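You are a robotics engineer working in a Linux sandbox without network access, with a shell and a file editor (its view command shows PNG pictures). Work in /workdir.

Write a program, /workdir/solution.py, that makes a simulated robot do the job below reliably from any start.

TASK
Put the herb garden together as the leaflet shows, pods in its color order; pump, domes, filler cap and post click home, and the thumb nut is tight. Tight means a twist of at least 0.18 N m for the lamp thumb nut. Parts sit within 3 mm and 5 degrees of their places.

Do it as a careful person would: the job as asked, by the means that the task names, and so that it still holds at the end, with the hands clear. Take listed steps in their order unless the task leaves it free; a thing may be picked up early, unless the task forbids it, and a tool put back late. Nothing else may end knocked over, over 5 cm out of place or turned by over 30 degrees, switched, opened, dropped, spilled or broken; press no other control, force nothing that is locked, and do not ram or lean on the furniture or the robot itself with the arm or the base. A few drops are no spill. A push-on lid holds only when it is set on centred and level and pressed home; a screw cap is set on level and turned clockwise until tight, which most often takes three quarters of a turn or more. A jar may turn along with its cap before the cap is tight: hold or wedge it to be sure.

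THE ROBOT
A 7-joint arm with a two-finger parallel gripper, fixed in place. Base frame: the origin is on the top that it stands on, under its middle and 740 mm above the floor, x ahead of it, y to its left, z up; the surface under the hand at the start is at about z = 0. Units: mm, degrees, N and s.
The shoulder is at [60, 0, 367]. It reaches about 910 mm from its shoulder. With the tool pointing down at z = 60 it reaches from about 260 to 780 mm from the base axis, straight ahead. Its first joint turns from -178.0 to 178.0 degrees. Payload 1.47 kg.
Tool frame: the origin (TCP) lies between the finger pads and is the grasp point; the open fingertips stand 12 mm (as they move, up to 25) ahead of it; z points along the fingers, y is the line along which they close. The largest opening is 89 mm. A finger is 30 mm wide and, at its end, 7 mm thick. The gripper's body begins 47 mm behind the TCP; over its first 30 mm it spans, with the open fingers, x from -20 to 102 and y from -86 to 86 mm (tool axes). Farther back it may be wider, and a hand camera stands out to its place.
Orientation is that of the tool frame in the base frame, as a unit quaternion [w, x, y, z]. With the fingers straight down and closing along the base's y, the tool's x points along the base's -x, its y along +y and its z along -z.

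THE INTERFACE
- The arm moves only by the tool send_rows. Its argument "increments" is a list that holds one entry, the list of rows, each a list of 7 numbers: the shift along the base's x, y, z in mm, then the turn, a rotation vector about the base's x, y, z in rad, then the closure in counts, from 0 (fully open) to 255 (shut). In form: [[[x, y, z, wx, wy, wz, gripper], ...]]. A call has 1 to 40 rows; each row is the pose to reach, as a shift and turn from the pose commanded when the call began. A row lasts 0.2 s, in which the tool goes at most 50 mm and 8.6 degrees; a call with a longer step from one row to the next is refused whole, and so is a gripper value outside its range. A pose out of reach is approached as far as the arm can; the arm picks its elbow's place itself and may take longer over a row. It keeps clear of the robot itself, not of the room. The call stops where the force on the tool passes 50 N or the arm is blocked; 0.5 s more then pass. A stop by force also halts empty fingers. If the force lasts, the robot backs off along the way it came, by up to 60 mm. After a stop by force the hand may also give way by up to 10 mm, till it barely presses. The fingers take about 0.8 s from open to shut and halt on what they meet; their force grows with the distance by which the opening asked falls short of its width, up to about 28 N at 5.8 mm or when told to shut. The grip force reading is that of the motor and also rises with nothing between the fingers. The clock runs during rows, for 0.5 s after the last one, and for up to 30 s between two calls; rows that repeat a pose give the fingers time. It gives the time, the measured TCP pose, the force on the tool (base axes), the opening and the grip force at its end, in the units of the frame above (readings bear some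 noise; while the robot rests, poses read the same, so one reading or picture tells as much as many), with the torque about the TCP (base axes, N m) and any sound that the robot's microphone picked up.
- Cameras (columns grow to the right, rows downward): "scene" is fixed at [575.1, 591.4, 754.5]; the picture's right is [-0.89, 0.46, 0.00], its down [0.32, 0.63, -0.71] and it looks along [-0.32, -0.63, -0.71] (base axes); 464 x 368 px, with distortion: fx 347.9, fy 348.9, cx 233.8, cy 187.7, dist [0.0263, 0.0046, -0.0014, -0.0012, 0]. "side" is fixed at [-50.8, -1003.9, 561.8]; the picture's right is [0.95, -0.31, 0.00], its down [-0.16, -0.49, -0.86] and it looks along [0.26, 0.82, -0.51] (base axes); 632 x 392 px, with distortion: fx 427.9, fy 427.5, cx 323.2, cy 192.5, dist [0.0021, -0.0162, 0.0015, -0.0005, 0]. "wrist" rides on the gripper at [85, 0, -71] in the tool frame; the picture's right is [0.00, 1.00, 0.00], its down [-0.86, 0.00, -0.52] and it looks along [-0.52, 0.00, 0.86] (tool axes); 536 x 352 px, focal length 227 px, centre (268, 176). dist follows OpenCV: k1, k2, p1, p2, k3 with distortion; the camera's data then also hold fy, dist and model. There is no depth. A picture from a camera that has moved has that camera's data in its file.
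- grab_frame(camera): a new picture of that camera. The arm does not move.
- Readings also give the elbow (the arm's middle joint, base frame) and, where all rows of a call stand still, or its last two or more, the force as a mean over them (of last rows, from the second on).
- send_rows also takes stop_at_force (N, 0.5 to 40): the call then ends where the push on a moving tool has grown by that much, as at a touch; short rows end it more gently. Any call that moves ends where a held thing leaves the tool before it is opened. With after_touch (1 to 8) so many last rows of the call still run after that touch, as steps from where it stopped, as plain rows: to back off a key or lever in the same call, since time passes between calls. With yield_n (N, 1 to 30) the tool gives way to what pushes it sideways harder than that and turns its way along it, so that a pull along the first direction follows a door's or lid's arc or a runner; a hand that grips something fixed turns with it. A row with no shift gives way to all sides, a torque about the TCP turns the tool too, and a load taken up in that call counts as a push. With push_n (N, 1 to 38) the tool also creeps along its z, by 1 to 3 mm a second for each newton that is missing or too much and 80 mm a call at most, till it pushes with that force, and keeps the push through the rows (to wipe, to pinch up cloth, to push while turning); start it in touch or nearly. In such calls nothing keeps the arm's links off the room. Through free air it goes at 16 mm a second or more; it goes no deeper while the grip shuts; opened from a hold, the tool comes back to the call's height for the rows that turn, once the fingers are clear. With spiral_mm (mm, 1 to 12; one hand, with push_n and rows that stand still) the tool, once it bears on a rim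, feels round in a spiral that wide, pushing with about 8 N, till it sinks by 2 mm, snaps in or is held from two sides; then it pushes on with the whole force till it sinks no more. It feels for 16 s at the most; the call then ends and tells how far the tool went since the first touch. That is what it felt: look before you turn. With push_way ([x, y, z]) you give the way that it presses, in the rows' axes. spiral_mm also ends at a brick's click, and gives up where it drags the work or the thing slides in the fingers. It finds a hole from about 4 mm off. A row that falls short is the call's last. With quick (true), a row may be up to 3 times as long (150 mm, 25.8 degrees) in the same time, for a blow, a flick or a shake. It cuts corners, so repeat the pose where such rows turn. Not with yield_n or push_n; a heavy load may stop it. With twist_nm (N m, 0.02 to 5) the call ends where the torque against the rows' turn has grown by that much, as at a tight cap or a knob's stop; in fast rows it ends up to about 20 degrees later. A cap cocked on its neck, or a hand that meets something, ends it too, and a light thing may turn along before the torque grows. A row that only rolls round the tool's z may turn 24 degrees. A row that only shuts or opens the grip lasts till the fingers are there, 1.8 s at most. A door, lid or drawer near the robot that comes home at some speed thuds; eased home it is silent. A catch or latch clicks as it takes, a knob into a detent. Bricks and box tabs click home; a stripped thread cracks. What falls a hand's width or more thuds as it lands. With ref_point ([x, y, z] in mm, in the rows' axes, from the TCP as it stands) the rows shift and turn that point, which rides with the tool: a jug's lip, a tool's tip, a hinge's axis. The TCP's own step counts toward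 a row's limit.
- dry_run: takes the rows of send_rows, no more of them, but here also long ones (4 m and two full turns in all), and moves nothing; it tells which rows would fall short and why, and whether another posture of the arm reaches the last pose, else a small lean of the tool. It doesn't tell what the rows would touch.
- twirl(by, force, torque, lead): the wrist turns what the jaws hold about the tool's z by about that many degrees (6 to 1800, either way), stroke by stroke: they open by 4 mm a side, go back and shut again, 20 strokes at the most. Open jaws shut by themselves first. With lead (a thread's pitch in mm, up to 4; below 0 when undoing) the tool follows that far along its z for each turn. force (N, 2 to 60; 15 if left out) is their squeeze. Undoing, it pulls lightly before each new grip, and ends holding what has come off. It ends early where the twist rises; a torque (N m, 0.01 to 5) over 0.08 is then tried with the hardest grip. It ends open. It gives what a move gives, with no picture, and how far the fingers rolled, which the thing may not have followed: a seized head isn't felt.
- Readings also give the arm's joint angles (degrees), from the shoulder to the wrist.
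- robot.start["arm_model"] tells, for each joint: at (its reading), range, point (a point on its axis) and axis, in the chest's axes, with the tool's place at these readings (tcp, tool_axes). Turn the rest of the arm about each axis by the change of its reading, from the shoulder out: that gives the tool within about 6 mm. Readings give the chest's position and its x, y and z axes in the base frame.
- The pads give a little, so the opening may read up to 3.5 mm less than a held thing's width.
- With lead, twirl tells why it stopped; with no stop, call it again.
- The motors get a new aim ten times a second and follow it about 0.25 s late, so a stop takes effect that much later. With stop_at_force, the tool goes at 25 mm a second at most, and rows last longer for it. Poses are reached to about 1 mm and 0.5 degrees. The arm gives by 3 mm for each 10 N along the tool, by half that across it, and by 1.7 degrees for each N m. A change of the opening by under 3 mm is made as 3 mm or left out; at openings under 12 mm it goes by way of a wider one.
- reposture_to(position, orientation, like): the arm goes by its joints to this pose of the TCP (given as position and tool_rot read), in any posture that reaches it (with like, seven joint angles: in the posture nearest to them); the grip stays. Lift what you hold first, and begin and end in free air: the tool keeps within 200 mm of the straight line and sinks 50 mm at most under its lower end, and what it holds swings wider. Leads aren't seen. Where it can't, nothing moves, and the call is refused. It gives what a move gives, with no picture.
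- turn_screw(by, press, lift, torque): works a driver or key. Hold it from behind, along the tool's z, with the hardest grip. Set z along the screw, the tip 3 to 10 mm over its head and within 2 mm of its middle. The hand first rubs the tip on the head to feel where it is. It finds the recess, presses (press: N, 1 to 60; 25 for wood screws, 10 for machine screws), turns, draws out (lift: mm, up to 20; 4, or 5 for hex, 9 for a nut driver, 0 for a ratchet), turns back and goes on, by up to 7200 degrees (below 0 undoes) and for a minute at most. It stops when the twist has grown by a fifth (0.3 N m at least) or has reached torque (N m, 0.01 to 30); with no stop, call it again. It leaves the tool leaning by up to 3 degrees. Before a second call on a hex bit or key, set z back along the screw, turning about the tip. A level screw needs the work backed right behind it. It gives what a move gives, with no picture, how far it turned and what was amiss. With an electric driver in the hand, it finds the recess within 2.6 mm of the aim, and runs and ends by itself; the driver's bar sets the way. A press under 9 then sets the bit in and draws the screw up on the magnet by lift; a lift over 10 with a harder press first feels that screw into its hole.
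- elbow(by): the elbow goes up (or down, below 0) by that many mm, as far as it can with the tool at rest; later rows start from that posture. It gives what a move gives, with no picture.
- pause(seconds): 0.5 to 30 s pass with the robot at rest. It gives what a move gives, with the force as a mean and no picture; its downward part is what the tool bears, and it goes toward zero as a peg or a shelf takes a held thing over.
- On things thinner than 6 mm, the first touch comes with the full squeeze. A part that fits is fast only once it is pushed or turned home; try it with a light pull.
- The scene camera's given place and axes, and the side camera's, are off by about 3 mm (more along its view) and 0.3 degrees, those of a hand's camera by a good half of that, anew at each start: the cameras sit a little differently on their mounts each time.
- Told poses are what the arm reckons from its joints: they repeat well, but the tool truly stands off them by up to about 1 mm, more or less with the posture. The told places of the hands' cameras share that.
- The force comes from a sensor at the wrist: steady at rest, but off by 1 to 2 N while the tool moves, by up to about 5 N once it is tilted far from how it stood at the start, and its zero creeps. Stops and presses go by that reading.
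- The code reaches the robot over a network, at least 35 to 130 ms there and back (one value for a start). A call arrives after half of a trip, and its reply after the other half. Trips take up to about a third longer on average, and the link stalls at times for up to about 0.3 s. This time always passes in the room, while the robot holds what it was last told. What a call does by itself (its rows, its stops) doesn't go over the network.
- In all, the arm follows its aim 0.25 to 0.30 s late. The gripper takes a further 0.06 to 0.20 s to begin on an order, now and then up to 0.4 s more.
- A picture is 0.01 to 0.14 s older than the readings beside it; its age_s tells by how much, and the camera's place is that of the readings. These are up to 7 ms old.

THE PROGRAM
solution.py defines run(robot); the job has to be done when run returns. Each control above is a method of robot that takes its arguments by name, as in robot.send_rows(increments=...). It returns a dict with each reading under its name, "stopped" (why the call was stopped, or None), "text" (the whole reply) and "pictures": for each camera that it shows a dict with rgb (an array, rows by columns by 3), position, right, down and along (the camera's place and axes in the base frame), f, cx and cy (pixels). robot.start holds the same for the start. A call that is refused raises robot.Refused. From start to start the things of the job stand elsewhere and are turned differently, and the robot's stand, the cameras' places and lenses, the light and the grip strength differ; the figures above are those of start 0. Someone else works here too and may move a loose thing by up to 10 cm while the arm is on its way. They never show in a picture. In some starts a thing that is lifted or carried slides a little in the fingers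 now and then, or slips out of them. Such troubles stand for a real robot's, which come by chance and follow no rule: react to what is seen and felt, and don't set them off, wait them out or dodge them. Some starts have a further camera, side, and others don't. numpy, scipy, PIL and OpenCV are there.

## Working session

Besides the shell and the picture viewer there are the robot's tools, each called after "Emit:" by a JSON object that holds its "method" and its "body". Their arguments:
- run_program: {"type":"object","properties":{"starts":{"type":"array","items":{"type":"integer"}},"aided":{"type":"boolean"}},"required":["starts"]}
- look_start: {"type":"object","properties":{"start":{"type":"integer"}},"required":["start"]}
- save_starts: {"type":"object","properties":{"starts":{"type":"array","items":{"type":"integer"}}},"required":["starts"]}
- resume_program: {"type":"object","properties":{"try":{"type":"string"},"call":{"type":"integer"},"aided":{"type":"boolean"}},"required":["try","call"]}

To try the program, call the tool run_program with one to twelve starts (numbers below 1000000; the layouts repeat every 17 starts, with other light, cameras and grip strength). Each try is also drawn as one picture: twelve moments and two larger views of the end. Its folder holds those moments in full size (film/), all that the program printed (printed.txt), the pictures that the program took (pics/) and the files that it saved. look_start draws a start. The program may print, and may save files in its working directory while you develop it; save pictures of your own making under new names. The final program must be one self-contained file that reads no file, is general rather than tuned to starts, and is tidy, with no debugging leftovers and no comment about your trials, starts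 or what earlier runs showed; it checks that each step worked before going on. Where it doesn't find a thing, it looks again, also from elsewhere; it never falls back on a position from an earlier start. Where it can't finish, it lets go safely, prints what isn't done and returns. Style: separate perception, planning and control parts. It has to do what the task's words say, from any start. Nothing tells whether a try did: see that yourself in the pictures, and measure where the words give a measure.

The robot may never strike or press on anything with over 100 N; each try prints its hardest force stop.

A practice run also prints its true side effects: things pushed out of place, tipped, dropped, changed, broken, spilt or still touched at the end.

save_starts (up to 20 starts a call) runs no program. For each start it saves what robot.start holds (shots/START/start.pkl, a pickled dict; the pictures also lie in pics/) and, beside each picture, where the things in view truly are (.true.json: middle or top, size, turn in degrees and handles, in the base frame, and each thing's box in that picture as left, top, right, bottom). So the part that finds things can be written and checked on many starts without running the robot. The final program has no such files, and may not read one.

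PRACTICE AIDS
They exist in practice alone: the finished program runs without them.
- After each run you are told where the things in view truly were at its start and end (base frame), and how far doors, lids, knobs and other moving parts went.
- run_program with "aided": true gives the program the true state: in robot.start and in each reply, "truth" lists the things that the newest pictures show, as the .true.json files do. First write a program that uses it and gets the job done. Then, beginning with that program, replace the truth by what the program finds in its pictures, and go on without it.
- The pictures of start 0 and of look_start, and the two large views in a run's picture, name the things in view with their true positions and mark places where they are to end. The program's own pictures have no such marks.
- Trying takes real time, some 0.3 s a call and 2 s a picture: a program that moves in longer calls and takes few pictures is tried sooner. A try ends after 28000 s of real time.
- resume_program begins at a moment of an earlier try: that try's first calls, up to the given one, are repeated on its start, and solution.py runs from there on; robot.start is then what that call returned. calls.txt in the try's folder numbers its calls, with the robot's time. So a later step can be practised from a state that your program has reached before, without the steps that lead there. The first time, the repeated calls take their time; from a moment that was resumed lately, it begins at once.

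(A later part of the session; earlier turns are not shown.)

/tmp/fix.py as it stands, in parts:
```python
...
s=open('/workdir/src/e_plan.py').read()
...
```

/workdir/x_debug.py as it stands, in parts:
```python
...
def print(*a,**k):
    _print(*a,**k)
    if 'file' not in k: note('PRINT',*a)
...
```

View /workdir/runs/054_start238/film.png

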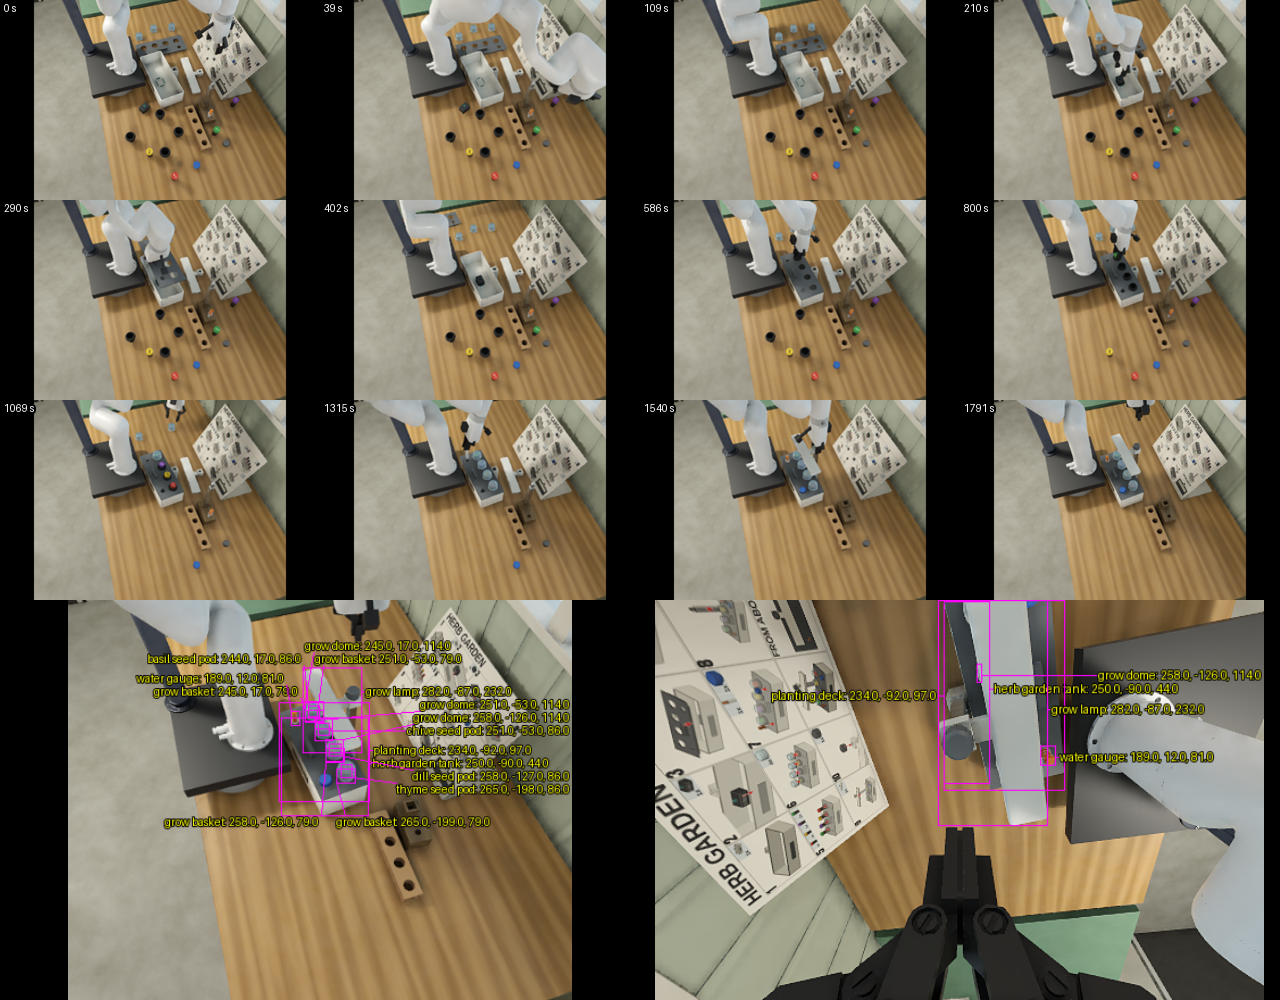

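```bash
cd /workdir && cat > t128.py <<'E'
import sys,numpy as np
np.set_printoptions(precision=1,suppress=True,linewidth=200)
B=[];P=[]
for l in sys.stdin.read().strip().split('\n'):
    n,t,d,b,p,g,la,pu,do=[np.array(s.split(),float) for s in l.split('|')]
    a=np.radians(t[2]); R=np.array([[np.cos(a),-np.sin(a)],[np.sin(a),np.cos(a)]]); loc=lambda q:(q[:2]-t[:2])@R+(0,16)
    X=np.array([(x,22) for x in (-108,-36,36,108)])
    bb=np.array(sorted((loc(q).tolist() for q in b.reshape(-1,3))))-X; pp=np.array([loc(q) for q in p.reshape(-1,3)])-X
    print(int(n[0]),'deck',loc(d),'b',bb.ravel(),'p-b',(pp-bb).ravel(),'g',loc(g)-(-108,-35)); B.append(bb); P.append(pp)
print(np.mean(B,0).ravel(),np.std(B,0).ravel()); print(np.mean(P,0).ravel(),np.std(P,0).ravel())
E
cat > e054.txt <<'E'
239|413 -7 -44|401 -18 97 -44|340 74 79 443 -27 79 392 24 79 495 -76 79|340 74 86 392 24 86 443 -26 86 495 -77 86|300 33 81|435 16 232 -45|398 -22 31 -44|340 74 114 495 -76 114 443 -27 114
238|250 -90 -84|234 -92 97 -84|251 -53 79 265 -199 79 258 -126 79 245 17 79|244 17 86 251 -53 86 258 -127 86 265 -198 86|189 12 81|282 -87 232 -85|229 -92 31 -84|258 -126 114 245 17 114 251 -53 114
240|281 -305 -82|265 -307 97 -82|282 -269 79 271 -196 79 291 -340 79 302 -411 79|272 -198 86 282 -270 86 291 -340 86 302 -412 86|216 -205 81|312 -301 232 -83|260 -308 31 98|282 -269 114 302 -411 114 291 -340 114
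241|331 55 -37|321 43 97 -37|305 83 79 363 38 79 248 126 79 420 -5 79|248 127 86 306 83 86 362 39 86 420 -6 86|213 80 81|350 81 232 -38|318 39 31 -37|305 83 114 363 38 114 248 126 114
242|281 -113 -88|265 -113 97 -88|285 -75 79 288 -149 79 284 -5 79 291 -220 79|284 -4 86 285 -75 86 289 -149 86 291 -220 86|227 -6 81|312 -112 232 -89|260 -114 31 92|288 -149 114 285 -75 114 291 -220 114
243|390 -10 -53|376 -19 97 -53|416 -35 79 373 24 79 329 79 79 460 -93 79|330 80 86 372 25 86 417 -35 86 459 -93 86|284 46 81|415 10 232 -54|373 -22 31 -52|460 -93 114 373 24 114 416 -35 114
244|263 -174 -92|247 -174 97 -92|270 -139 79 272 -68 79 268 -211 79 266 -283 79|273 -67 86 270 -139 86 269 -211 86 266 -282 86|216 -65 81|295 -174 232 -93|242 -173 31 -92|266 -283 114 272 -68 114 270 -139 114
245|288 -94 -87|272 -94 97 -88|289 15 79 296 -127 79 299 -201 79 293 -57 79|289 16 86 293 -57 86 297 -127 86 300 -201 86|233 13 81|319 -92 232 -89|267 -94 31 92|299 -201 114 289 15 114 296 -127 114
E
python3 t128.py < e054.txt; cat src/b_kit.py | sed -n 1,239p
```

```text
239 deck [-1.  -0.2] b [-0.8  1.6 -0.6  1.7 -0.5  0.5 -1.1  1.3] p-b [ 0.   0.   0.   0.  -0.7  0.7  0.7 -0.7] g [-1.1  1.3]
238 deck [ 0.3 -0.1] b [ 1.1  0.2 -0.7 -1.1  0.6 -1.8  2.  -2.5] p-b [-0.1 -1.   0.   0.   1.  -0.1 -1.   0.1] g [0.2 1. ]
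240 deck [-0.2 -0.1] b [-1.3 -0.7  0.5  0.   0.1 -1.  -0.1  0. ] p-b [ 2.1  0.7  1.  -0.1  0.   0.   1.  -0.1] g [-0.1  0.5]
241 deck [-0.8  0.4] b [-1.   0.8 -1.6  0.7 -0.2 -0.3 -0.8 -0.4] p-b [-0.6  0.8  0.8  0.6 -1.4  0.2  0.6 -0.8] g [-1.3 -0. ]
242 deck [-0.6  0. ] b [ 0.2  0.8 -1.8 -0.7  0.2 -0.3 -0.7  0.3] p-b [-1.  0.  0.  0.  0.  1.  0.  0.] g [-0.8  0.8]
243 deck [-1.2 -0.6] b [ 0.2 -1.2 -1.4  0.9 -0.4 -0.3  0.4 -0. ] p-b [-0.2  1.4 -1.4 -0.2  0.6  0.8 -0.6 -0.8] g [-0.5  0. ]
244 deck [0.6 0. ] b [ 1.8 -0.7  0.8 -0.2  0.8  0.3  0.8  0.8] p-b [-1.  1.  0.  0. -0.  1. -1. -0.] g [0.7 0.2]
245 deck [-0.8  0. ] b [-0.8  0.7 -0.7  0.9 -2.6  0.3 -0.6 -0.6] p-b [-1.   0.1  0.   0.   0.1  1.   0.1  1. ] g [-1.7  1.7]
[-0.1  0.2 -0.7  0.3 -0.3 -0.3 -0.  -0.1] [1.  0.9 0.9 0.9 1.  0.7 1.  1.1]
[-0.3  0.5 -0.7  0.3 -0.3  0.2 -0.  -0.3] [1.  0.7 1.3 0.9 1.3 1.1 0.6 1. ]


class Kind:
    """A sort of thing: its shape, its symmetry, where the fingers may take it, and how it comes to rest.

    period   turn about its z after which it looks the same (0 if it is round)
    bands    (heading, width, x, y, lowest, highest): the jaws close to that width across that
             heading, on the line x, y between those heights
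    spares   further bands, which do for moving it about but not for fitting it
    topples  (axis, degrees) by which it may lie turned after a fall
    stance   its pose when it stands as the kit is laid out
    """

    def __init__(self, name, shape, period=360, bands=(), spares=(), topples=(), stance=np.eye(4)):
        self.name, self.shape, self.period = name, shape, period
        self.bands, self.spares, self.topples, self.stance = bands, spares, topples, stance
        self.low, self.high = shape.bounds()
        self.middle = (self.low + self.high) / 2
        self.radius = float(np.linalg.norm(self.high - self.low)) / 2

    def rests(self):
        """Its poses at rest over the table: the stance, then the toppled ones."""
        toppled = [pose(rot=turn(axis, degrees)) for axis, degrees in self.topples]
        return [self.stance, *(raised(frame, -carry(frame, self.shape.skin(3)[0])[:, 2].min()) for frame in toppled)]

    def skin(self):
        return self.shape.skin(np.clip(self.radius / 8, 5, 14))[0]

    def spins(self):
        """The turns about its z that leave it the same."""
        return [upright(0, 0, 0, yaw) for yaw in np.arange(0, 360, self.period or 15)]


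class Thing:
    """A thing of some kind at some pose."""

    def __init__(self, kind, frame):
        self.kind, self.pose = kind, frame

    @property
    def middle(self):
        return carry(self.pose, self.kind.middle)

    @property
    def stands(self):
        return self.pose[2, 2] > 0.9

    @property
    def rest(self):
        """The number of its kind's rest that is nearest to how it lies."""
        return int(np.argmax([max((rest @ spin)[2, :3] @ self.pose[2, :3] for spin in self.kind.spins)
                              for rest in self.kind.rests]))

    def distance(self, points):
        return self.kind.shape.distance(carry(inverse(self.pose), points))

    def hides(self, points, eye, grow=-0.3):
        back = inverse(self.pose)
        return self.kind.shape.hides(carry(back, points), carry(back, eye), grow)


POD_PLACES = (-108.0, -36.0, 36.0, 108.0)
POD_ROW, FRONT_ROW, SOCKET = 22.0, -35.0, 81.0
POLE = np.array([-110.0, 175.0])
POD_COLOURS = ("green", "purple", "yellow", "red")


def tank_shape():
    """The tank with the post's socket at its back, the label at its front and the pump's cradle on its floor."""
    shape = Shape().painted("white").box(307, 126, 0, 11).box(32, 32, 0, 86, y=SOCKET).bore(10, 86, y=SOCKET)
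    for s in (-1, 1):
        shape.box(309, 4, 3, 87.3, y=s * 63).box(4, 129, 3, 87.3, x=s * 153)
    shape.painted(None).box(124, 1, 23, 57, y=-65)
    for s in (-1, 1):
        for length, width, x, y, counts in ((39, 2.8, 0, s * 20.1 - 5, (5, 0)), (2.8, 23.4, s * 28, -5, (0, 4))):
            shape.box(length, width, 11, 15.9, x, y).frame(length, width, 15.9, x, y, counts, contour=1)
            shape.frame(length, width, 11, x, y, counts, contour=-1)
        shape.line((s * 59.7, -65.3, 25.7), (s * 59.7, -65.3, 54.4), 5)
        shape.line((-60, -65.3, 40 + s * 14.4), (60, -65.3, 40 + s * 14.4), 10)
    shape.frame(310.2, 130.2, 87.3, counts=(24, 12), contour=1).frame(302, 122.1, 87.3, counts=(24, 12), contour=-1)
    shape.frame(306, 125.6, 0, counts=(12, 0), contour=-1).corners(32, 32, 0, 86, y=SOCKET)
    return shape.frame(32, 32, 86, y=SOCKET, contour=1).frame(20.6, 20.6, 86, y=SOCKET)


def deck_shape():
    shape = Shape().painted("grey").box(310, 130, 9, 13).box(60, 12, 13, 35, y=FRONT_ROW)
    shape.painted(None).box(300, 120, 0, 9)
    for x, y, radius in [(x, POD_ROW, 18.7) for x in POD_PLACES] + [(-108, FRONT_ROW, 6.8), (108, FRONT_ROW, 11.1)]:
        shape.bore(radius, 13, x, y).ring(radius, 13, x, y, count=int(radius + 8))
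    return shape.frame(310, 130, 13, counts=(24, 12)).frame(59, 11, 35, y=FRONT_ROW, counts=(6, 2))


def lamp_shape():
    shape = Shape().painted("white").box(260, 48, 0, 16, y=-59).box(24, 20, 0, 16, y=-25.5).box(32, 32, 0, 24)
    return shape.bore(7, 24).frame(32, 32, 24).frame(15, 15, 24, counts=(4, 4)).frame(32, 32, 0).corners(32, 32, 0, 24)


def pump_shape():
    shape = Shape().painted("dark").box(52, 36, 1.2, 29).box(49, 33, 0, 30)
    shape.frame(51.2, 35.4, 29.4, counts=(10, 8)).frame(51.2, 35.4, 0.8, counts=(10, 8)).corners(51, 35, 0, 29)
    return shape.painted("teal").cone(4.3, 30, 4.3, 40, limb=2).ring(4.2, 40, count=12)


def basket_shape():
    shape = Shape().painted("black").cone(14, 0, 18, 42, limb=8).cone(24.5, 42, 24.5, 45).cone(20, 45, 20, 57, limb=3)
    return shape.ring(14, 0).ring(24.5, 42, count=40).ring(24.5, 45, count=40).ring(19.4, 57.3).ring(16.8, 57.5)


def pod_shape(colour):
    shape = Shape().painted("brown").cone(11, 0, 14, 50, limb=10).ring(10.8, 0)
    return shape.painted(colour).cone(15, 50, 15, 64, limb=4).ring(15, 50).ring(15, 64)


def dome_shape():
    shape = Shape().painted("sky").cone(23.5, 0, 23.5, 25.5, limb=8).cone(23.5, 25.5, 20, 33.5).cone(20, 33.5, 12, 36.9)
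    return shape.fillet(23.5, 37, 11.5).ring(23.6, 0, count=48).ring(23.6, 4.2, count=48)


def cap_shape():
    shape = Shape().painted("blue").cone(10.5, 0, 10.5, 8.6, limb=2).cone(16, 8.6, 16, 21.8, limb=4)
    return shape.cone(16, 21.8, 14.2, 24).ring(10.5, 0, count=20).ring(16, 8.6).ring(16, 21.8).ring(14.2, 24)


def gauge_shape():
    shape = Shape().cone(4, 0, 7, 8).cone(11.1, 60.5, 11.1, 63).painted("white").cone(7, 8, 7, 60.5, limb=10)
    shape.ring(7, 8, count=20).ring(11.1, 61, count=24).ring(11.1, 63, count=16).ring(6.3, 98.5, count=20)
    for z in (72, 81, 90):
        shape.ring(6.3, z, count=10)
    return shape.painted("orange").cone(6.3, 63, 6.3, 98.5, limb=6)


def nut_shape():
    shape = Shape().painted("grey").cone(15, 0, 15, 18.7, limb=4).cone(15, 18.7, 12.1, 22)
    return shape.ring(15, 0).ring(15, 18.7).ring(12.1, 22).ring(4.6, 0, count=16)


def post_shape():
    shape = Shape().painted("metal").box(20, 20, 0, 166.5).box(14, 14, 167.5, 190.4)
    shape.painted("sky").box(20, 20, 166.5, 167.5).box(14, 14, 190.4, 191.4).cone(3.8, 191.4, 3.8, 203.5, limb=2)
    shape.corners(19.5, 19.5, 0, 167.5, count=12).frame(19.5, 19.5, 167.5).frame(19.5, 19.5, 0, counts=(10, 10))
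    return shape.corners(13.5, 13.5, 167.5, 191.6).frame(13.5, 13.5, 191.6, counts=(4, 4)).ring(3, 204, count=12)


def holder_shape():
    shape = Shape().box(120, 60, 0, 38, x=30).box(36, 36, 38, 62)
    shape.frame(120, 60, 38, x=30, counts=(12, 8)).frame(120, 60, 0, x=30, counts=(12, 8))
    return shape.corners(120, 60, 0, 38, x=30).frame(36, 36, 62).corners(36, 36, 38, 62, count=3)


def rack_shape():
    shape = Shape().box(232, 48, 0, 30)
    for x in RACK_PLACES:
        shape.ring(13, 30, x, count=20).bore(13, 30, x)
    return shape.frame(232, 48, 30, counts=(16, 5)).frame(232, 48, 0, counts=(16, 5))


def stand_shape():
    """The robot's own plate, foot, column and pole."""
    shape = Shape().box(280, 350, 58, 100, y=45).cone(130, 0, 130, 22).cone(100, 22, 100, 58)
    return shape.cone(66, 100, 66, 430, x=60).cone(30, 100, 30, 1200, *POLE)


def fingertip(opening):
    """How far the fingertips stand ahead of the TCP."""
    return float(np.sqrt(55 ** 2 - (opening / 2 - 9) ** 2) - 30)


@functools.lru_cache(maxsize=None)
def gripper_kind(opening):
    """The gripper and its camera in the tool's frame, for an opening in whole mm."""
    shape, tip, inner = Shape(), fingertip(opening), opening / 2
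    knuckle = max(inner + 42, 62)
    for s in (-1, 1):
        shape.box(30, 7.5, tip - 16, tip, y=s * (inner + 3.75)).box(30, 10, tip - 40, tip - 16, y=s * (inner + 5))
        shape.box(24, 22, tip - 62, tip - 38, y=s * (inner + 13)).box(20, 36, -66, tip - 55, y=s * (inner + 24))
    shape.box(18, 2 * knuckle, -80, -52).box(48, 104, -77, -47, x=3).box(74, 104, -150, -77)
    shape.box(24, 40, -125, -80, x=-46).box(50, 40, -112, -84, x=55)
    return Kind("gripper", shape.box(36, 42, -105, -60, x=94))


def open_fingers_shape():
    """The edges of the fully open fingers that stand out against the background, in the tool's frame."""
    shape = Shape().box(74, 104, -150, -77)
    for s in (-1, 1):
        shape.line((-14, s * 44.2, -22), (-14, s * 44.2, 6)).line((-11, s * 44.45, 11), (9, s * 44.45, 11))
        shape.line((14, s * 53.65, -26), (14, s * 53.65, -8)).line((14, s * 47.3, 12), (14, s * 51, 12), 5)
    return shape


RACK_PLACES = (-88.5, -29.5, 29.5, 88.5)
RACK_FLOOR = 5.0
LEAFLET_SIZE = (422.0, 302.0)

TANK = Kind("tank", tank_shape())
DECK = Kind("deck", deck_shape(), 360,
            [(heading, 12, x, FRONT_ROW, 16, 35) for heading in (0, 180) for x in (0, -16, 16)],
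            [(heading, 60, 0, FRONT_ROW, 16, 35) for heading in (90, 270)])
LAMP = Kind("lamp", lamp_shape(), 360, [(heading, 32, 0, 0, 4, 24) for heading in (90, 270)],
            [(heading, 48, 0, -59, 3, 16) for heading in (0, 180)])
PUMP = Kind("pump", pump_shape(), 180, [(0, 36, 0, 0, 15, 30), (90, 52, 0, 0, 12, 30)],
            [(0, 36, 0, 0, 4, 24), (90, 52, 0, 0, 4, 24)], [("x", 90), ("y", 90), ("x", 145)])
BASKET = Kind("basket", basket_shape(), 0, [(0, 40, 0, 0, 46.5, 57)], [(0, 34, 0, 0, 12, 30)], [("y", 79), ("y", 180)])
PODS = {colour: Kind(colour + " pod", pod_shape(colour), 0, [(0, 30, 0, 0, 54.5, 64)], [(0, 27, 0, 0, 20, 40)],
                     [("y", 85.4), ("y", 180)]) for colour in POD_COLOURS}
DOME = Kind("dome", dome_shape(), 0, [(0, 47, 0, 0, 6, 24)], [], [("y", 90), ("y", 180)])
CAP = Kind("filler cap", cap_shape(), 0, [(0, 32, 0, 0, 10.5, 22)], [(0, 32, 0, 0, 8.8, 15)],
           [("y", 90), ("y", 57.4), ("y", 180)])
NUT = Kind("thumb nut", nut_shape(), 0, [(0, 30, 0, 0, 4, 18)], [(0, 30, 0, 0, 1, 10), (0, 30, 0, 0, 11, 19)],
           [("y", 90), ("y", 180)])
GAUGE = Kind("gauge", gauge_shape(), 0, [(0, 15, 0, 0, 74, 98)], [], [("y", 85.5)], upright(0, 0, 8))
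POST = Kind("post", post_shape(), 90, [(0, 20, 0, 0, 144, 167)], [(0, 20, 0, 0, 95, 120)],
            [("y", 90)], upright(0, 0, 42))
HOLDER = Kind("holder", holder_shape())
RACK = Kind("rack", rack_shape(), 180)
RACK_HOLE = Kind("hole", Shape().painted("hole").cone(13, 29.5, 13, 30).ring(13, 30), 0)
LEAFLET = Kind("leaflet", Shape().painted("print").box(*LEAFLET_SIZE, -3, 0).frame(*LEAFLET_SIZE, 0, counts=(30, 24)),
               stance=pose((0, 0, 134.5), turn("x", 60)))
LEAFLET_PROP = Kind("leaflet's prop",
                    Shape().box(LEAFLET_SIZE[0], 45, 0, 266, y=97).box(LEAFLET_SIZE[0], 75, 0, 130, y=38))
WALL = Kind("wall", Shape().box(4000, 200, -100, 1500, y=100))
OPEN_FINGERS = Kind("fingers", open_fingers_shape())
STAND = Kind("stand", stand_shape())
TABLE = Kind("table", Shape().box(4000, 4000, -100, 0))

# How many there are of each kind.
KIT = {LEAFLET: 1, TANK: 1, DECK: 1, LAMP: 1, PUMP: 1, BASKET: 4, **{pod: 1 for pod in PODS.values()},
       DOME: 4, CAP: 1, NUT: 1, GAUGE: 1, POST: 1, RACK: 1, HOLDER: 1}
LARGE, SMALL = (LEAFLET, TANK, DECK, LAMP), (PUMP, BASKET, *PODS.values(), DOME, CAP, NUT)
TALL = (LEAFLET, TANK, HOLDER)      # the hand may not go low before it knows where these stand
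IN_HOLDER = {POST: POST.stance, GAUGE: upright(65, 0) @ GAUGE.stance}

# The heights of the flat tops on which a part may rest.
FLOORS = {TABLE: (0.0,), TANK: (11.0, 87.3), DECK: (13.0,), LAMP: (16.0,), RACK: (RACK_FLOOR, 30.0), HOLDER: (38.0,)}

# Where the leaflet's fifth panel draws the pods' caps, on the sheet.
LEAFLET_PODS = np.array([(-169.0, 5.0, 0), (-155.3, 0.3, 0), (-141.6, -4.4, 0), (-127.9, -9.1, 0)])
```

```bash
cd /workdir && cat src/e_step.py; ls shots | head -3; ls shots/1000/pics 2>/dev/null; python3 - <<'E'
import json,glob
f=sorted(glob.glob('/workdir/shots/*/pics/*.true.json'))[0]; print(f); print(open(f).read()[:900])
E
```

```text
# ---- The leaflet's steps ----------------------------------------------------

EASY = 3.0      # a transfer that strains more than this is compared with one by way of a new grip

CLICKING = (PUMP, DOME, CAP, POST)

# The opening with which the fingertips are set on a part's top, and the height of that top.
CROWNS = {PUMP: (14, 30.0), DOME: (0, 38.0), CAP: (0, 24.0), POST: (0, 203.0), NUT: (0, 22.0)}


class Step:
    """The fitting of one part.

    base, place  the step whose part this one sits on, and its seat there
    entry        how far above its seat the part meets what takes it
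    rim          a part that stops higher than this above its seat bears on a rim
    part         the part, once it has been let go at its seat
    proud        how far the part stands above its seat if it sits badly, else None
    fast         whether the part has clicked or been turned tight
    """

    def __init__(self, name, kind, base=None, place=(0, 0, 0), entry=0.0, rim=0.0, hover=None):
        self.name, self.kind, self.base, self.place = name, kind, base, place
        self.entry, self.rim, self.hover = entry, rim, hover or entry + 21
        self.part, self.proud, self.fast, self.done = None, None, False, False

    @property
    def bases(self):
        return [self.base, *self.base.bases] if self.base else []

    @property
    def target(self):
        touching = [step.part for step in self.bases] if self.base.base else []
        return Target(self.base.part.pose @ pose(self.place), touching, self.hover, is_seat=True)


def leaflet_steps(tank, order):
    """The fittings in the leaflet's order, for the pods' colours from left to right."""
    start = Step("tank", TANK)
    start.part = tank
    pump = Step("pump", PUMP, start, (0, -5, 11), 7, 3.5, hover=95)
    deck = Step("deck", DECK, start, (0, 0, 79.5), 9, 1.5)
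    baskets = [Step(f"basket {n + 1}", BASKET, deck, (x, POD_ROW, -29), 42, 33) for n, x in enumerate(POD_PLACES)]
    pods = [Step(f"{colour} pod", PODS[colour], basket, (0, 0, 3.5), 53.5, 44)
            for colour, basket in zip(order, baskets)]
    domes = [Step(f"dome {n + 1}", DOME, basket, (0, 0, 44.5), 23, 4.5) for n, basket in enumerate(baskets)]
    gauge = Step("gauge", GAUGE, deck, (-108, FRONT_ROW, -47.5), 60.5, 45)
    cap = Step("filler cap", CAP, deck, (108, FRONT_ROW, 4.1), 9, 4, hover=45)
    post = Step("post", POST, start, (0, SOCKET, 51.3), 34.7, 25)
    lamp = Step("lamp", LAMP, post, (0, 0, 168), 35, 15)
    nut = Step("thumb nut", NUT, lamp, (0, 0, 24), 11.5, 9.6)
    return [pump, deck, *baskets, *pods, *domes, gauge, cap, post, lamp, nut]


def footprint(kind, frame, step):
    """Mask of the cells of a grid, centred on the origin, that a kind covers at a pose."""
    reach = int(kind.radius / step) + 2
    cells = np.round(carry(frame, kind.skin)[:, :2] / step + reach).astype(np.int32)
    return cv2.fillConvexPoly(np.zeros((2 * reach + 1, 2 * reach + 1), np.uint8), cv2.convexHull(cells), 1)


def free_spots(scene, part, rest, count=4):
    """Targets on the table, in easy reach and with room round them, at which a part can be set down at a rest."""
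    kind, stands, step = part.kind, rest[2, 2] > 0.9, 15.0
    if kind is GAUGE and stands:
        return []       # it cannot stand on its tip
    line = np.arange(-780, 781, step)
    places = np.stack(np.meshgrid(SHOULDER[0] + line, line, [0.0]), axis=-1).reshape(-1, 3)
    inside, room = scene.on_table(places, 35), np.zeros(len(places), np.float32)
    room[inside] = np.min([thing.distance(places[inside] + height * UP)
                           for thing in scene.without(part).blinds for height in (15, 70, 140)], axis=0)
    centred = shifted(rest, -carry(rest, kind.middle) * (1, 1, 0))
    yaws = np.arange(0, (kind.period or 1) if stands else 360, 15 if kind is DECK else 45)
    frames = [upright(0, 0, 0, yaw_of(part.pose) + yaw) @ centred for yaw in yaws]
    rooms = np.array([cv2.erode(room.reshape(len(line), -1), footprint(kind, frame, step)).ravel() for frame in frames])
    ranges = np.linalg.norm(places[:, :2] - SHOULDER[:2], axis=1)
    costs = 3 * squeeze(rooms - 14, 90) + ((ranges - 430) / 220) ** 2 + ~scene.on_table(places, kind.radius + 60)
    costs += np.where(ranges < 680, np.linalg.norm(places[:, :2] - part.middle[:2], axis=1) / 900, np.inf)
    targets = []
    for _ in range(count):
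        best = costs.min(axis=0).argmin()
        targets += [Target(shifted(frame, places[best]), [scene.top], LIFT, is_seat=False)
                    for frame, cost in zip(frames, costs[:, best]) if np.isfinite(cost)]
        costs[:, np.linalg.norm(places - places[best], axis=1) < 90] = np.inf
    return targets


def side_rests(kind):
    return [rest for rest in kind.rests if abs(rest[2, 2]) < 0.5]


def to_seat(scene, part, step, bound):
    """The best transfer of a part straight to its seat."""
    tilts = (0,) if part.kind is NUT else STEEP_TILTS if part.kind in IN_HOLDER and not part.stands else TILTS
    return plan_transfer(scene, part, grips_of(part.kind, tilts), [step.target], bound)


def to_stand(scene, part, step, bound):
    """The best transfer of a part to a spot where it stands, and from which it goes to its seat with more ease."""
    spots = [spot for spot in free_spots(scene, part, np.eye(4))[:8]
             if to_seat(scene.without(part), Thing(part.kind, spot.pose), step, bound - 1.2)]
    return plan_transfer(scene, part, grips_of(part.kind, TILTS if part.stands else ALL_TILTS, True), spots, bound)


def to_side(scene, part, step, bound):
    """The best transfer of a part to a spot where it lies on its side and from which it can be taken on."""
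    def leads_on(spot):
        return any(plan(scene.without(part), Thing(part.kind, spot.pose), step, 9) for plan in (to_seat, to_stand))

    for rest in side_rests(part.kind):
        for spot in free_spots(scene, part, rest, 2):
            transfer = plan_transfer(scene, part, grips_of(part.kind, ALL_TILTS, True), [spot], bound)
            if transfer and leads_on(spot):
                return transfer
    return None


def to_open(scene, part, step, bound):
    """The best transfer of a part, as it lies, into the open in the middle of the arm's reach."""
    rest = part.kind.rests[part.rest]
    spots = [spot for spot in free_spots(scene, part, rest, 2) if apart(spot.pose, part.pose) > 60]
    return (plan_transfer(scene, part, grips_of(part.kind, ALL_TILTS, True), spots, bound)
            or plan_transfer(scene, part, pinches(part) if part.kind.topples else [], spots, bound))


def plan_step(scene, step, parts):
    """The first transfer on the easiest way of bringing one of some parts to a step's seat; None if there is none."""
    parts, best = sorted(parts, key=lambda part: abs(np.linalg.norm(part.middle - SHOULDER) - 550)), None
    if not parts or not any(plan_put(scene.without(parts[0]), step.kind, grip, step.target)
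                            for grip in grips_of(step.kind, TILTS)):
        return None
    for plan, good_enough in ((to_seat, 0), (to_stand, EASY), (to_side, np.inf), (to_open, np.inf)):
        for part in parts if best is None or best.strain > good_enough else ():
            best = plan(scene, part, step, best.strain - 0.15 if best else np.inf) or best
    return best


def plan_aside(scene, part, grip, origin):
    """A target at which a held part can be got rid of: in the holder, on a free spot, or at the pose it was taken
    from. None if there is none."""
    targets = [spot for rest in (np.eye(4), *side_rests(part.kind)) for spot in free_spots(scene, part, rest, 8)]
    targets.append(Target(origin, [scene.top], LIFT, is_seat=False))
    for holder in scene.all_of(HOLDER) if part.kind is GAUGE else ():
        targets.insert(0, Target(holder.pose @ IN_HOLDER[GAUGE], [holder], LIFT, is_seat=False))
    return next((target for bound in (2.4, np.inf) for target in targets
                 if plan_put(scene, part.kind, grip, target, bound)), None)


def plan_touch(scene, step):
    """The stop at which the fingertips lie on the top of a part in its seat; None if there is none."""
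    opening, height = CROWNS[step.kind]
    scene = scene.without(step.part)
    best, bound = None, np.inf
    for tilt, heading in itertools.product(TILTS, (0, 90) if step.kind.period == 180 else (0,)):
        frame = tool_pose((0, 0, height), heading, tilt) @ pose((-14 * np.sign(tilt), 0, -fingertip(opening)))
        drawback = 0.3 * (tilt != 0) + (tilt / 30) ** 2
        for stop in stops_at(scene, step.target.pose, step.kind, frame, (opening,), (), bound - drawback, 22)[:3]:
            stop.way_in = stop.way_out = way_out(stop.tool, 55, Hand(opening), scene.things)
            if stop.way_in and stop.add_strain_of_ways(scene.things) and stop.strain + drawback < bound:
                best, bound = stop, stop.strain + drawback - 0.1
                break
    return best
0
1
10
000_scene.json
000_scene.png
000_scene.true.json
000_side.json
000_side.png
000_side.true.json
000_wrist.json
000_wrist.png
000_wrist.true.json
/workdir/shots/0/pics/000_scene.true.json
{"time_s": 0.0, "things": [{"name": "herb garden tank", "centre": [250.0, -92.0, 44.0], "size": [310.0, 162.0, 88.0], "yaw": -84.0, "tilt": 0, "foot_top_z": [0.0, 88.0], "box": [187, 127, 280, 222]}, {"name": "planting deck", "centre": [315.0, 165.0, 18.0], "size": [310.0, 130.0, 35.0], "yaw": 0.0, "tilt": 0, "foot_top_z": [0.0, 35.0], "box": [182, 214, 314, 303]}, {"name": "grow basket", "centre": [-5.0, -373.0, 29.0], "size": [49.0, 49.0, 57.0], "yaw": -31.0, "tilt": 0, "foot_top_z": [0.0, 57.0], "box": [247, 100, 260, 118]}, {"name": "basil seed pod", "centre": [396.0, -467.0, 32.0], "size": [30.0, 30.0, 64.0], "yaw": 131.0, "tilt": 0, "foot_top_z": [0.0, 64.0], "box": [135, 114, 145, 133]}, {"name": "grow basket", "centre": [165.0, -299.0, 29.0], "size": [49.0, 49.0, 57.0], "yaw": -177.0, "tilt": 0, "foot_top_z":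 [0.0, 57.0], "box": [214, 123, 228, 132]}, {"name": "chive seed pod", "
```

Emit:
{"method": "run_program", "body": {"starts": [246,247,248,249,250,251,252,253]}}

```text
start 246: the program ran to its end; ended at 1130 s after 648 calls; force stops 0; side effects: none; picture: runs/055_start246/film.png
truly, at the start (base frame, mm): herb garden tank middle [265.0, -230.0, 44.0], turned -96.0 degrees; planting deck middle [280.0, 41.0, 18.0], turned 0.0 degrees; grow basket middle [39.0, -564.0, 29.0], turned -96.0 degrees; basil seed pod middle [305.0, -720.0, 32.0], turned -167.0 degrees; grow basket middle [214.0, -597.0, 29.0], turned 121.0 degrees; chive seed pod middle [325.0, -470.0, 37.0], turned -90.0 degrees; grow basket middle [202.0, -481.0, 29.0], turned 11.0 degrees; dill seed pod middle [207.0, -784.0, 32.0], turned -170.0 degrees; grow basket middle [420.0, -722.0, 29.0], turned -141.0 degrees; thyme seed pod middle [430.0, -632.0, 32.0], turned -16.0 degrees; water gauge middle [406.0, -560.0, 57.0], turned -99.0 degrees; grow lamp middle [446.0, -260.0, 12.0], turned -90.0 degrees; water pump middle [121.0, -464.0, 20.0], turned -175.0 degrees; grow dome middle [431.0, 253.0, 19.0], turned -91.0 degrees; grow dome middle [500.0, 88.0, 19.0], turned 84.0 degrees; grow dome middle [494.0, 178.0, 19.0], turned 115.0 degrees
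truly, at the end (base frame, mm): herb garden tank middle [266.0, -230.0, 44.0], turned -96.0 degrees; planting deck middle [249.0, -228.0, 97.0], turned -96.0 degrees; grow basket middle [276.0, -195.0, 79.0], turned 19.0 degrees; basil seed pod middle [283.0, -125.0, 86.0], turned -8.0 degrees; grow basket middle [268.0, -267.0, 79.0], turned -155.0 degrees; chive seed pod middle [276.0, -194.0, 86.0], turned 52.0 degrees; grow basket middle [283.0, -124.0, 79.0], turned 80.0 degrees; dill seed pod middle [268.0, -266.0, 86.0], turned 124.0 degrees; grow basket middle [260.0, -339.0, 79.0], turned -41.0 degrees; thyme seed pod middle [260.0, -339.0, 86.0], turned 84.0 degrees; water gauge middle [226.0, -117.0, 81.0], turned 45.0 degrees; grow lamp middle [297.0, -233.0, 232.0], turned -96.0 degrees; water pump middle [245.0, -228.0, 31.0], turned -96.0 degrees; grow dome middle [283.0, -124.0, 114.0], turned 53.0 degrees; grow dome middle [276.0, -195.0, 114.0], turned 108.0 degrees; grow dome middle [268.0, -267.0, 114.0], turned 95.0 degrees
The herb garden is put together.

start 247: the program ran to its end; ended at 1423 s after 758 calls; force stops 0; side effects: none; picture: runs/055_start247/film.png
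truly, at the start (base frame, mm): herb garden tank middle [48.0, -289.0, 44.0], turned 4.0 degrees; planting deck middle [302.0, -2.0, 18.0], turned -5.0 degrees; grow basket middle [5.0, -504.0, 29.0], turned -121.0 degrees; basil seed pod middle [170.0, -444.0, 32.0], turned -77.0 degrees; grow basket middle [126.0, -785.0, 29.0], turned 33.0 degrees; chive seed pod middle [396.0, -613.0, 32.0], turned 77.0 degrees; grow basket middle [318.0, -284.0, 29.0], turned -124.0 degrees; dill seed pod middle [276.0, -379.0, 32.0], turned 143.0 degrees; grow basket middle [148.0, -510.0, 29.0], turned -84.0 degrees; thyme seed pod middle [459.0, -621.0, 32.0], turned -5.0 degrees; water gauge middle [428.0, -517.0, 57.0], turned -96.0 degrees; grow lamp middle [442.0, -269.0, 12.0], turned -92.0 degrees; water pump middle [18.0, -620.0, 20.0], turned -67.0 degrees; grow dome middle [471.0, 167.0, 19.0], turned 56.0 degrees; grow dome middle [311.0, -179.0, 19.0], turned -29.0 degrees; grow dome middle [385.0, 121.0, 19.0], turned 93.0 degrees
truly, at the end (base frame, mm): herb garden tank middle [46.0, -284.0, 44.0], turned 5.0 degrees; planting deck middle [48.0, -300.0, 97.0], turned 5.0 degrees; grow basket middle [9.0, -282.0, 79.0], turned 79.0 degrees; basil seed pod middle [-63.0, -287.0, 86.0], turned 123.0 degrees; grow basket middle [153.0, -269.0, 79.0], turned -37.0 degrees; chive seed pod middle [8.0, -281.0, 86.0], turned -144.0 degrees; grow basket middle [-63.0, -288.0, 79.0], turned 106.0 degrees; dill seed pod middle [80.0, -277.0, 86.0], turned -92.0 degrees; grow basket middle [81.0, -276.0, 79.0], turned -173.0 degrees; thyme seed pod middle [152.0, -270.0, 86.0], turned 91.0 degrees; water gauge middle [-57.0, -344.0, 81.0], turned -79.0 degrees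; grow lamp middle [43.0, -252.0, 232.0], turned 3.0 degrees; water pump middle [48.0, -305.0, 31.0], turned 5.0 degrees; grow dome middle [-63.0, -288.0, 114.0], turned -43.0 degrees; grow dome middle [153.0, -269.0, 114.0], turned -174.0 degrees; grow dome middle [81.0, -276.0, 114.0], turned -113.0 degrees
thumb nut: the jaws shut to 0 mm instead of 30 mm
The herb garden is put together.

start 248: the program ran to its end; ended at 1468 s after 797 calls; force stops 0; side effects: none; picture: runs/055_start248/film.png
truly, at the start (base frame, mm): herb garden tank middle [183.0, -276.0, 44.0], turned 8.0 degrees; planting deck middle [302.0, 8.0, 18.0], turned 2.0 degrees; grow basket middle [191.0, -455.0, 29.0], turned 7.0 degrees; basil seed pod middle [251.0, -662.0, 32.0], turned 103.0 degrees; grow basket middle [544.0, -528.0, 29.0], turned 30.0 degrees; chive seed pod middle [192.0, -689.0, 32.0], turned 130.0 degrees; grow basket middle [187.0, -590.0, 29.0], turned 6.0 degrees; dill seed pod middle [381.0, -745.0, 32.0], turned -32.0 degrees; grow basket middle [-16.0, -572.0, 29.0], turned 151.0 degrees; thyme seed pod middle [255.0, -499.0, 32.0], turned 28.0 degrees; water gauge middle [412.0, -519.0, 57.0], turned -79.0 degrees; grow lamp middle [428.0, -259.0, 12.0], turned -94.0 degrees; water pump middle [101.0, -492.0, 20.0], turned 81.0 degrees; grow dome middle [232.0, 214.0, 19.0], turned -45.0 degrees; grow dome middle [195.0, -124.0, 19.0], turned 100.0 degrees; grow dome middle [322.0, 143.0, 19.0], turned 29.0 degrees
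truly, at the end (base frame, mm): herb garden tank middle [183.0, -276.0, 44.0], turned 8.0 degrees; planting deck middle [184.0, -292.0, 97.0], turned 8.0 degrees; grow basket middle [74.0, -286.0, 79.0], turned 16.0 degrees; basil seed pod middle [74.0, -286.0, 86.0], turned -12.0 degrees; grow basket middle [288.0, -254.0, 79.0], turned -41.0 degrees; chive seed pod middle [146.0, -276.0, 86.0], turned 19.0 degrees; grow basket middle [217.0, -264.0, 79.0], turned -61.0 degrees; dill seed pod middle [217.0, -265.0, 86.0], turned -144.0 degrees; grow basket middle [146.0, -275.0, 79.0], turned 85.0 degrees; thyme seed pod middle [289.0, -253.0, 86.0], turned -23.0 degrees; water gauge middle [82.0, -343.0, 81.0], turned -76.0 degrees; grow lamp middle [178.0, -244.0, 232.0], turned 7.0 degrees; water pump middle [186.0, -297.0, 31.0], turned 8.0 degrees; grow dome middle [217.0, -264.0, 114.0], turned -112.0 degrees; grow dome middle [288.0, -254.0, 114.0], turned 78.0 degrees; grow dome middle [146.0, -275.0, 114.0], turned 8.0 degrees
The herb garden is put together.

start 249: the program ran to its end; ended at 1318 s after 714 calls; force stops 0; side effects: none; picture: runs/055_start249/film.png
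truly, at the start (base frame, mm): herb garden tank middle [327.0, 64.0, 44.0], turned -46.0 degrees; planting deck middle [176.0, 256.0, 18.0], turned 46.0 degrees; grow basket middle [406.0, -166.0, 29.0], turned 99.0 degrees; basil seed pod middle [558.0, -258.0, 32.0], turned -74.0 degrees; grow basket middle [750.0, -330.0, 29.0], turned -139.0 degrees; chive seed pod middle [619.0, -357.0, 32.0], turned 105.0 degrees; grow basket middle [748.0, 53.0, 29.0], turned 110.0 degrees; dill seed pod middle [452.0, -233.0, 32.0], turned 65.0 degrees; grow basket middle [695.0, -265.0, 29.0], turned -72.0 degrees; thyme seed pod middle [592.0, 52.0, 32.0], turned -41.0 degrees; water gauge middle [670.0, -65.0, 57.0], turned -43.0 degrees; grow lamp middle [463.0, 159.0, 12.0], turned -43.0 degrees; water pump middle [512.0, -209.0, 20.0], turned -40.0 degrees; grow dome middle [144.0, 380.0, 19.0], turned -47.0 degrees; grow dome middle [-66.0, 249.0, 19.0], turned -158.0 degrees; grow dome middle [303.0, 454.0, 19.0], turned 139.0 degrees
truly, at the end (base frame, mm): herb garden tank middle [326.0, 64.0, 44.0], turned -46.0 degrees; planting deck middle [315.0, 53.0, 97.0], turned -46.0 degrees; grow basket middle [257.0, 147.0, 79.0], turned -38.0 degrees; basil seed pod middle [255.0, 147.0, 86.0], turned 15.0 degrees; grow basket middle [406.0, -11.0, 79.0], turned 161.0 degrees; chive seed pod middle [308.0, 94.0, 86.0], turned 116.0 degrees; grow basket middle [356.0, 42.0, 79.0], turned 19.0 degrees; dill seed pod middle [356.0, 42.0, 86.0], turned -56.0 degrees; grow basket middle [307.0, 93.0, 79.0], turned -121.0 degrees; thyme seed pod middle [406.0, -12.0, 86.0], turned -72.0 degrees; water gauge middle [215.0, 108.0, 81.0], turned 71.0 degrees; grow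 lamp middle [349.0, 86.0, 232.0], turned -47.0 degrees; water pump middle [311.0, 50.0, 31.0], turned -46.0 degrees; grow dome middle [257.0, 147.0, 114.0], turned -94.0 degrees; grow dome middle [406.0, -11.0, 114.0], turned 111.0 degrees; grow dome middle [307.0, 93.0, 114.0], turned -12.0 degrees
The herb garden is put together.

start 250: the program ran to its end; ended at 1400 s after 751 calls; force stops 0; side effects: none; picture: runs/055_start250/film.png
truly, at the start (base frame, mm): herb garden tank middle [264.0, -197.0, 44.0], turned -81.0 degrees; planting deck middle [315.0, 65.0, 18.0], turned 0.0 degrees; grow basket middle [172.0, -507.0, 29.0], turned 177.0 degrees; basil seed pod middle [121.0, -253.0, 32.0], turned 21.0 degrees; grow basket middle [541.0, -539.0, 29.0], turned -27.0 degrees; chive seed pod middle [316.0, -691.0, 32.0], turned 52.0 degrees; grow basket middle [87.0, -502.0, 29.0], turned 60.0 degrees; dill seed pod middle [201.0, -602.0, 32.0], turned -1.0 degrees; grow basket middle [469.0, -627.0, 29.0], turned 95.0 degrees; thyme seed pod middle [230.0, -530.0, 32.0], turned 179.0 degrees; water gauge middle [398.0, -533.0, 57.0], turned -90.0 degrees; grow lamp middle [440.0, -182.0, 12.0], turned -87.0 degrees; water pump middle [208.0, -424.0, 20.0], turned 124.0 degrees; grow dome middle [470.0, 218.0, 19.0], turned 77.0 degrees; grow dome middle [234.0, 275.0, 19.0], turned -144.0 degrees; grow dome middle [396.0, 182.0, 19.0], turned -76.0 degrees
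truly, at the end (base frame, mm): herb garden tank middle [264.0, -196.0, 44.0], turned -81.0 degrees; planting deck middle [249.0, -198.0, 97.0], turned -81.0 degrees; grow basket middle [263.0, -159.0, 79.0], turned 53.0 degrees; basil seed pod middle [255.0, -89.0, 86.0], turned 75.0 degrees; grow basket middle [275.0, -231.0, 79.0], turned -166.0 degrees; chive seed pod middle [264.0, -160.0, 86.0], turned -58.0 degrees; grow basket middle [254.0, -89.0, 79.0], turned 120.0 degrees; dill seed pod middle [274.0, -231.0, 86.0], turned 26.0 degrees; grow basket middle [288.0, -302.0, 79.0], turned 176.0 degrees; thyme seed pod middle [290.0, -302.0, 86.0], turned -131.0 degrees; water gauge middle [197.0, -97.0, 81.0], turned 39.0 degrees; grow lamp middle [296.0, -191.0, 232.0], turned -81.0 degrees; water pump middle [244.0, -200.0, 31.0], turned -81.0 degrees; grow dome middle [254.0, -89.0, 114.0], turned 27.0 degrees; grow dome middle [275.0, -231.0, 114.0], turned 137.0 degrees; grow dome middle [263.0, -159.0, 114.0], turned -172.0 degrees
basket 1: the jaws shut to 0 mm instead of 40 mm
The herb garden is put together.

start 251: the program ran to its end; ended at 1310 s after 746 calls; force stops 0; side effects: none; picture: runs/055_start251/film.png
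truly, at the start (base frame, mm): herb garden tank middle [135.0, -247.0, 44.0], turned -170.0 degrees; planting deck middle [327.0, 87.0, 18.0], turned -1.0 degrees; grow basket middle [195.0, -501.0, 29.0], turned 179.0 degrees; basil seed pod middle [43.0, -398.0, 32.0], turned -16.0 degrees; grow basket middle [561.0, -459.0, 29.0], turned 172.0 degrees; chive seed pod middle [280.0, -711.0, 32.0], turned -174.0 degrees; grow basket middle [163.0, -588.0, 29.0], turned -120.0 degrees; dill seed pod middle [490.0, -538.0, 32.0], turned -12.0 degrees; grow basket middle [248.0, -651.0, 29.0], turned -84.0 degrees; thyme seed pod middle [53.0, -702.0, 32.0], turned -180.0 degrees; water gauge middle [413.0, -509.0, 57.0], turned -83.0 degrees; grow lamp middle [399.0, -239.0, 12.0], turned -92.0 degrees; water pump middle [177.0, -413.0, 20.0], turned 65.0 degrees; grow dome middle [391.0, -57.0, 19.0], turned -103.0 degrees; grow dome middle [236.0, 287.0, 19.0], turned 34.0 degrees; grow dome middle [340.0, 228.0, 19.0], turned 159.0 degrees
truly, at the end (base frame, mm): herb garden tank middle [134.0, -246.0, 44.0], turned -169.0 degrees; planting deck middle [131.0, -230.0, 97.0], turned -169.0 degrees; grow basket middle [243.0, -233.0, 79.0], turned -124.0 degrees; basil seed pod middle [243.0, -233.0, 86.0], turned 161.0 degrees; grow basket middle [29.0, -273.0, 79.0], turned 91.0 degrees; chive seed pod middle [171.0, -246.0, 86.0], turned 77.0 degrees; grow basket middle [170.0, -246.0, 79.0], turned 86.0 degrees; dill seed pod middle [98.0, -259.0, 86.0], turned 13.0 degrees; grow basket middle [99.0, -259.0, 79.0], turned -43.0 degrees; thyme seed pod middle [28.0, -273.0, 86.0], turned -65.0 degrees; water gauge middle [230.0, -177.0, 81.0], turned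 -61.0 degrees; grow lamp middle [141.0, -277.0, 232.0], turned -170.0 degrees; water pump middle [130.0, -226.0, 31.0], turned 10.0 degrees; grow dome middle [29.0, -273.0, 114.0], turned 163.0 degrees; grow dome middle [99.0, -259.0, 114.0], turned 135.0 degrees; grow dome middle [170.0, -246.0, 114.0], turned -176.0 degrees
The herb garden is put together.

start 252: the program ran to its end; ended at 1487 s after 836 calls; force stops 0; side effects: none; picture: runs/055_start252/film.png
truly, at the start (base frame, mm): herb garden tank middle [270.0, -245.0, 44.0], turned -91.0 degrees; planting deck middle [297.0, 16.0, 18.0], turned -3.0 degrees; grow basket middle [-9.0, -439.0, 29.0], turned 30.0 degrees; basil seed pod middle [451.0, -674.0, 32.0], turned 33.0 degrees; grow basket middle [77.0, -673.0, 29.0], turned 58.0 degrees; chive seed pod middle [74.0, -545.0, 32.0], turned -90.0 degrees; grow basket middle [575.0, -603.0, 29.0], turned -24.0 degrees; dill seed pod middle [498.0, -562.0, 32.0], turned -50.0 degrees; grow basket middle [231.0, -727.0, 29.0], turned 40.0 degrees; thyme seed pod middle [394.0, -690.0, 32.0], turned 54.0 degrees; water gauge middle [398.0, -568.0, 57.0], turned -88.0 degrees; grow lamp middle [427.0, -308.0, 12.0], turned -92.0 degrees; water pump middle [124.0, -383.0, 20.0], turned -108.0 degrees; grow dome middle [188.0, 149.0, 19.0], turned -92.0 degrees; grow dome middle [270.0, 187.0, 19.0], turned 9.0 degrees; grow dome middle [366.0, 147.0, 19.0], turned 99.0 degrees
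truly, at the end (base frame, mm): herb garden tank middle [270.0, -245.0, 44.0], turned -91.0 degrees; planting deck middle [254.0, -245.0, 97.0], turned -91.0 degrees; grow basket middle [279.0, -137.0, 79.0], turned 58.0 degrees; basil seed pod middle [279.0, -136.0, 86.0], turned -118.0 degrees; grow basket middle [277.0, -210.0, 79.0], turned 87.0 degrees; chive seed pod middle [278.0, -209.0, 86.0], turned 44.0 degrees; grow basket middle [274.0, -354.0, 79.0], turned 95.0 degrees; dill seed pod middle [276.0, -282.0, 86.0], turned 174.0 degrees; grow basket middle [276.0, -282.0, 79.0], turned 174.0 degrees; thyme seed pod middle [274.0, -355.0, 86.0], turned 155.0 degrees; water gauge middle [221.0, -137.0, 81.0], turned -31.0 degrees; grow lamp middle [301.0, -245.0, 232.0], turned -93.0 degrees; water pump middle [249.0, -244.0, 31.0], turned 89.0 degrees; grow dome middle [274.0, -354.0, 114.0], turned 177.0 degrees; grow dome middle [276.0, -282.0, 114.0], turned -81.0 degrees; grow dome middle [277.0, -210.0, 114.0], turned -52.0 degrees
gauge: the part stops 59 mm above its seat
The herb garden is put together.

start 253: the program ran to its end; ended at 1335 s after 754 calls; force stops 0; side effects: none; picture: runs/055_start253/film.png
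truly, at the start (base frame, mm): herb garden tank middle [275.0, -200.0, 44.0], turned -89.0 degrees; planting deck middle [291.0, 66.0, 18.0], turned -3.0 degrees; grow basket middle [-16.0, -477.0, 29.0], turned -136.0 degrees; basil seed pod middle [369.0, -744.0, 32.0], turned 90.0 degrees; grow basket middle [535.0, -590.0, 29.0], turned -140.0 degrees; chive seed pod middle [277.0, -723.0, 32.0], turned 170.0 degrees; grow basket middle [-30.0, -285.0, 29.0], turned -12.0 degrees; dill seed pod middle [449.0, -603.0, 32.0], turned -163.0 degrees; grow basket middle [109.0, -550.0, 29.0], turned -139.0 degrees; thyme seed pod middle [237.0, -458.0, 32.0], turned -127.0 degrees; water gauge middle [408.0, -518.0, 57.0], turned -82.0 degrees; grow lamp middle [444.0, -196.0, 12.0], turned -88.0 degrees; water pump middle [183.0, -526.0, 20.0], turned 82.0 degrees; grow dome middle [337.0, 289.0, 19.0], turned -38.0 degrees; grow dome middle [357.0, 203.0, 19.0], turned -155.0 degrees; grow dome middle [425.0, 317.0, 19.0], turned 81.0 degrees
truly, at the end (base frame, mm): herb garden tank middle [275.0, -200.0, 44.0], turned -89.0 degrees; planting deck middle [259.0, -201.0, 97.0], turned -89.0 degrees; grow basket middle [280.0, -93.0, 79.0], turned -73.0 degrees; basil seed pod middle [281.0, -93.0, 86.0], turned 17.0 degrees; grow basket middle [284.0, -309.0, 79.0], turned -33.0 degrees; chive seed pod middle [279.0, -164.0, 86.0], turned -38.0 degrees; grow basket middle [282.0, -237.0, 79.0], turned 4.0 degrees; dill seed pod middle [283.0, -238.0, 86.0], turned 5.0 degrees; grow basket middle [280.0, -164.0, 79.0], turned -48.0 degrees; thyme seed pod middle [283.0, -309.0, 86.0], turned 100.0 degrees; water gauge middle [221.0, -93.0, 81.0], turned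 15.0 degrees; grow lamp middle [306.0, -200.0, 232.0], turned -90.0 degrees; water pump middle [254.0, -201.0, 31.0], turned -89.0 degrees; grow dome middle [280.0, -93.0, 114.0], turned -126.0 degrees; grow dome middle [282.0, -237.0, 114.0], turned 102.0 degrees; grow dome middle [280.0, -164.0, 114.0], turned 22.0 degrees
The herb garden is put together.
```

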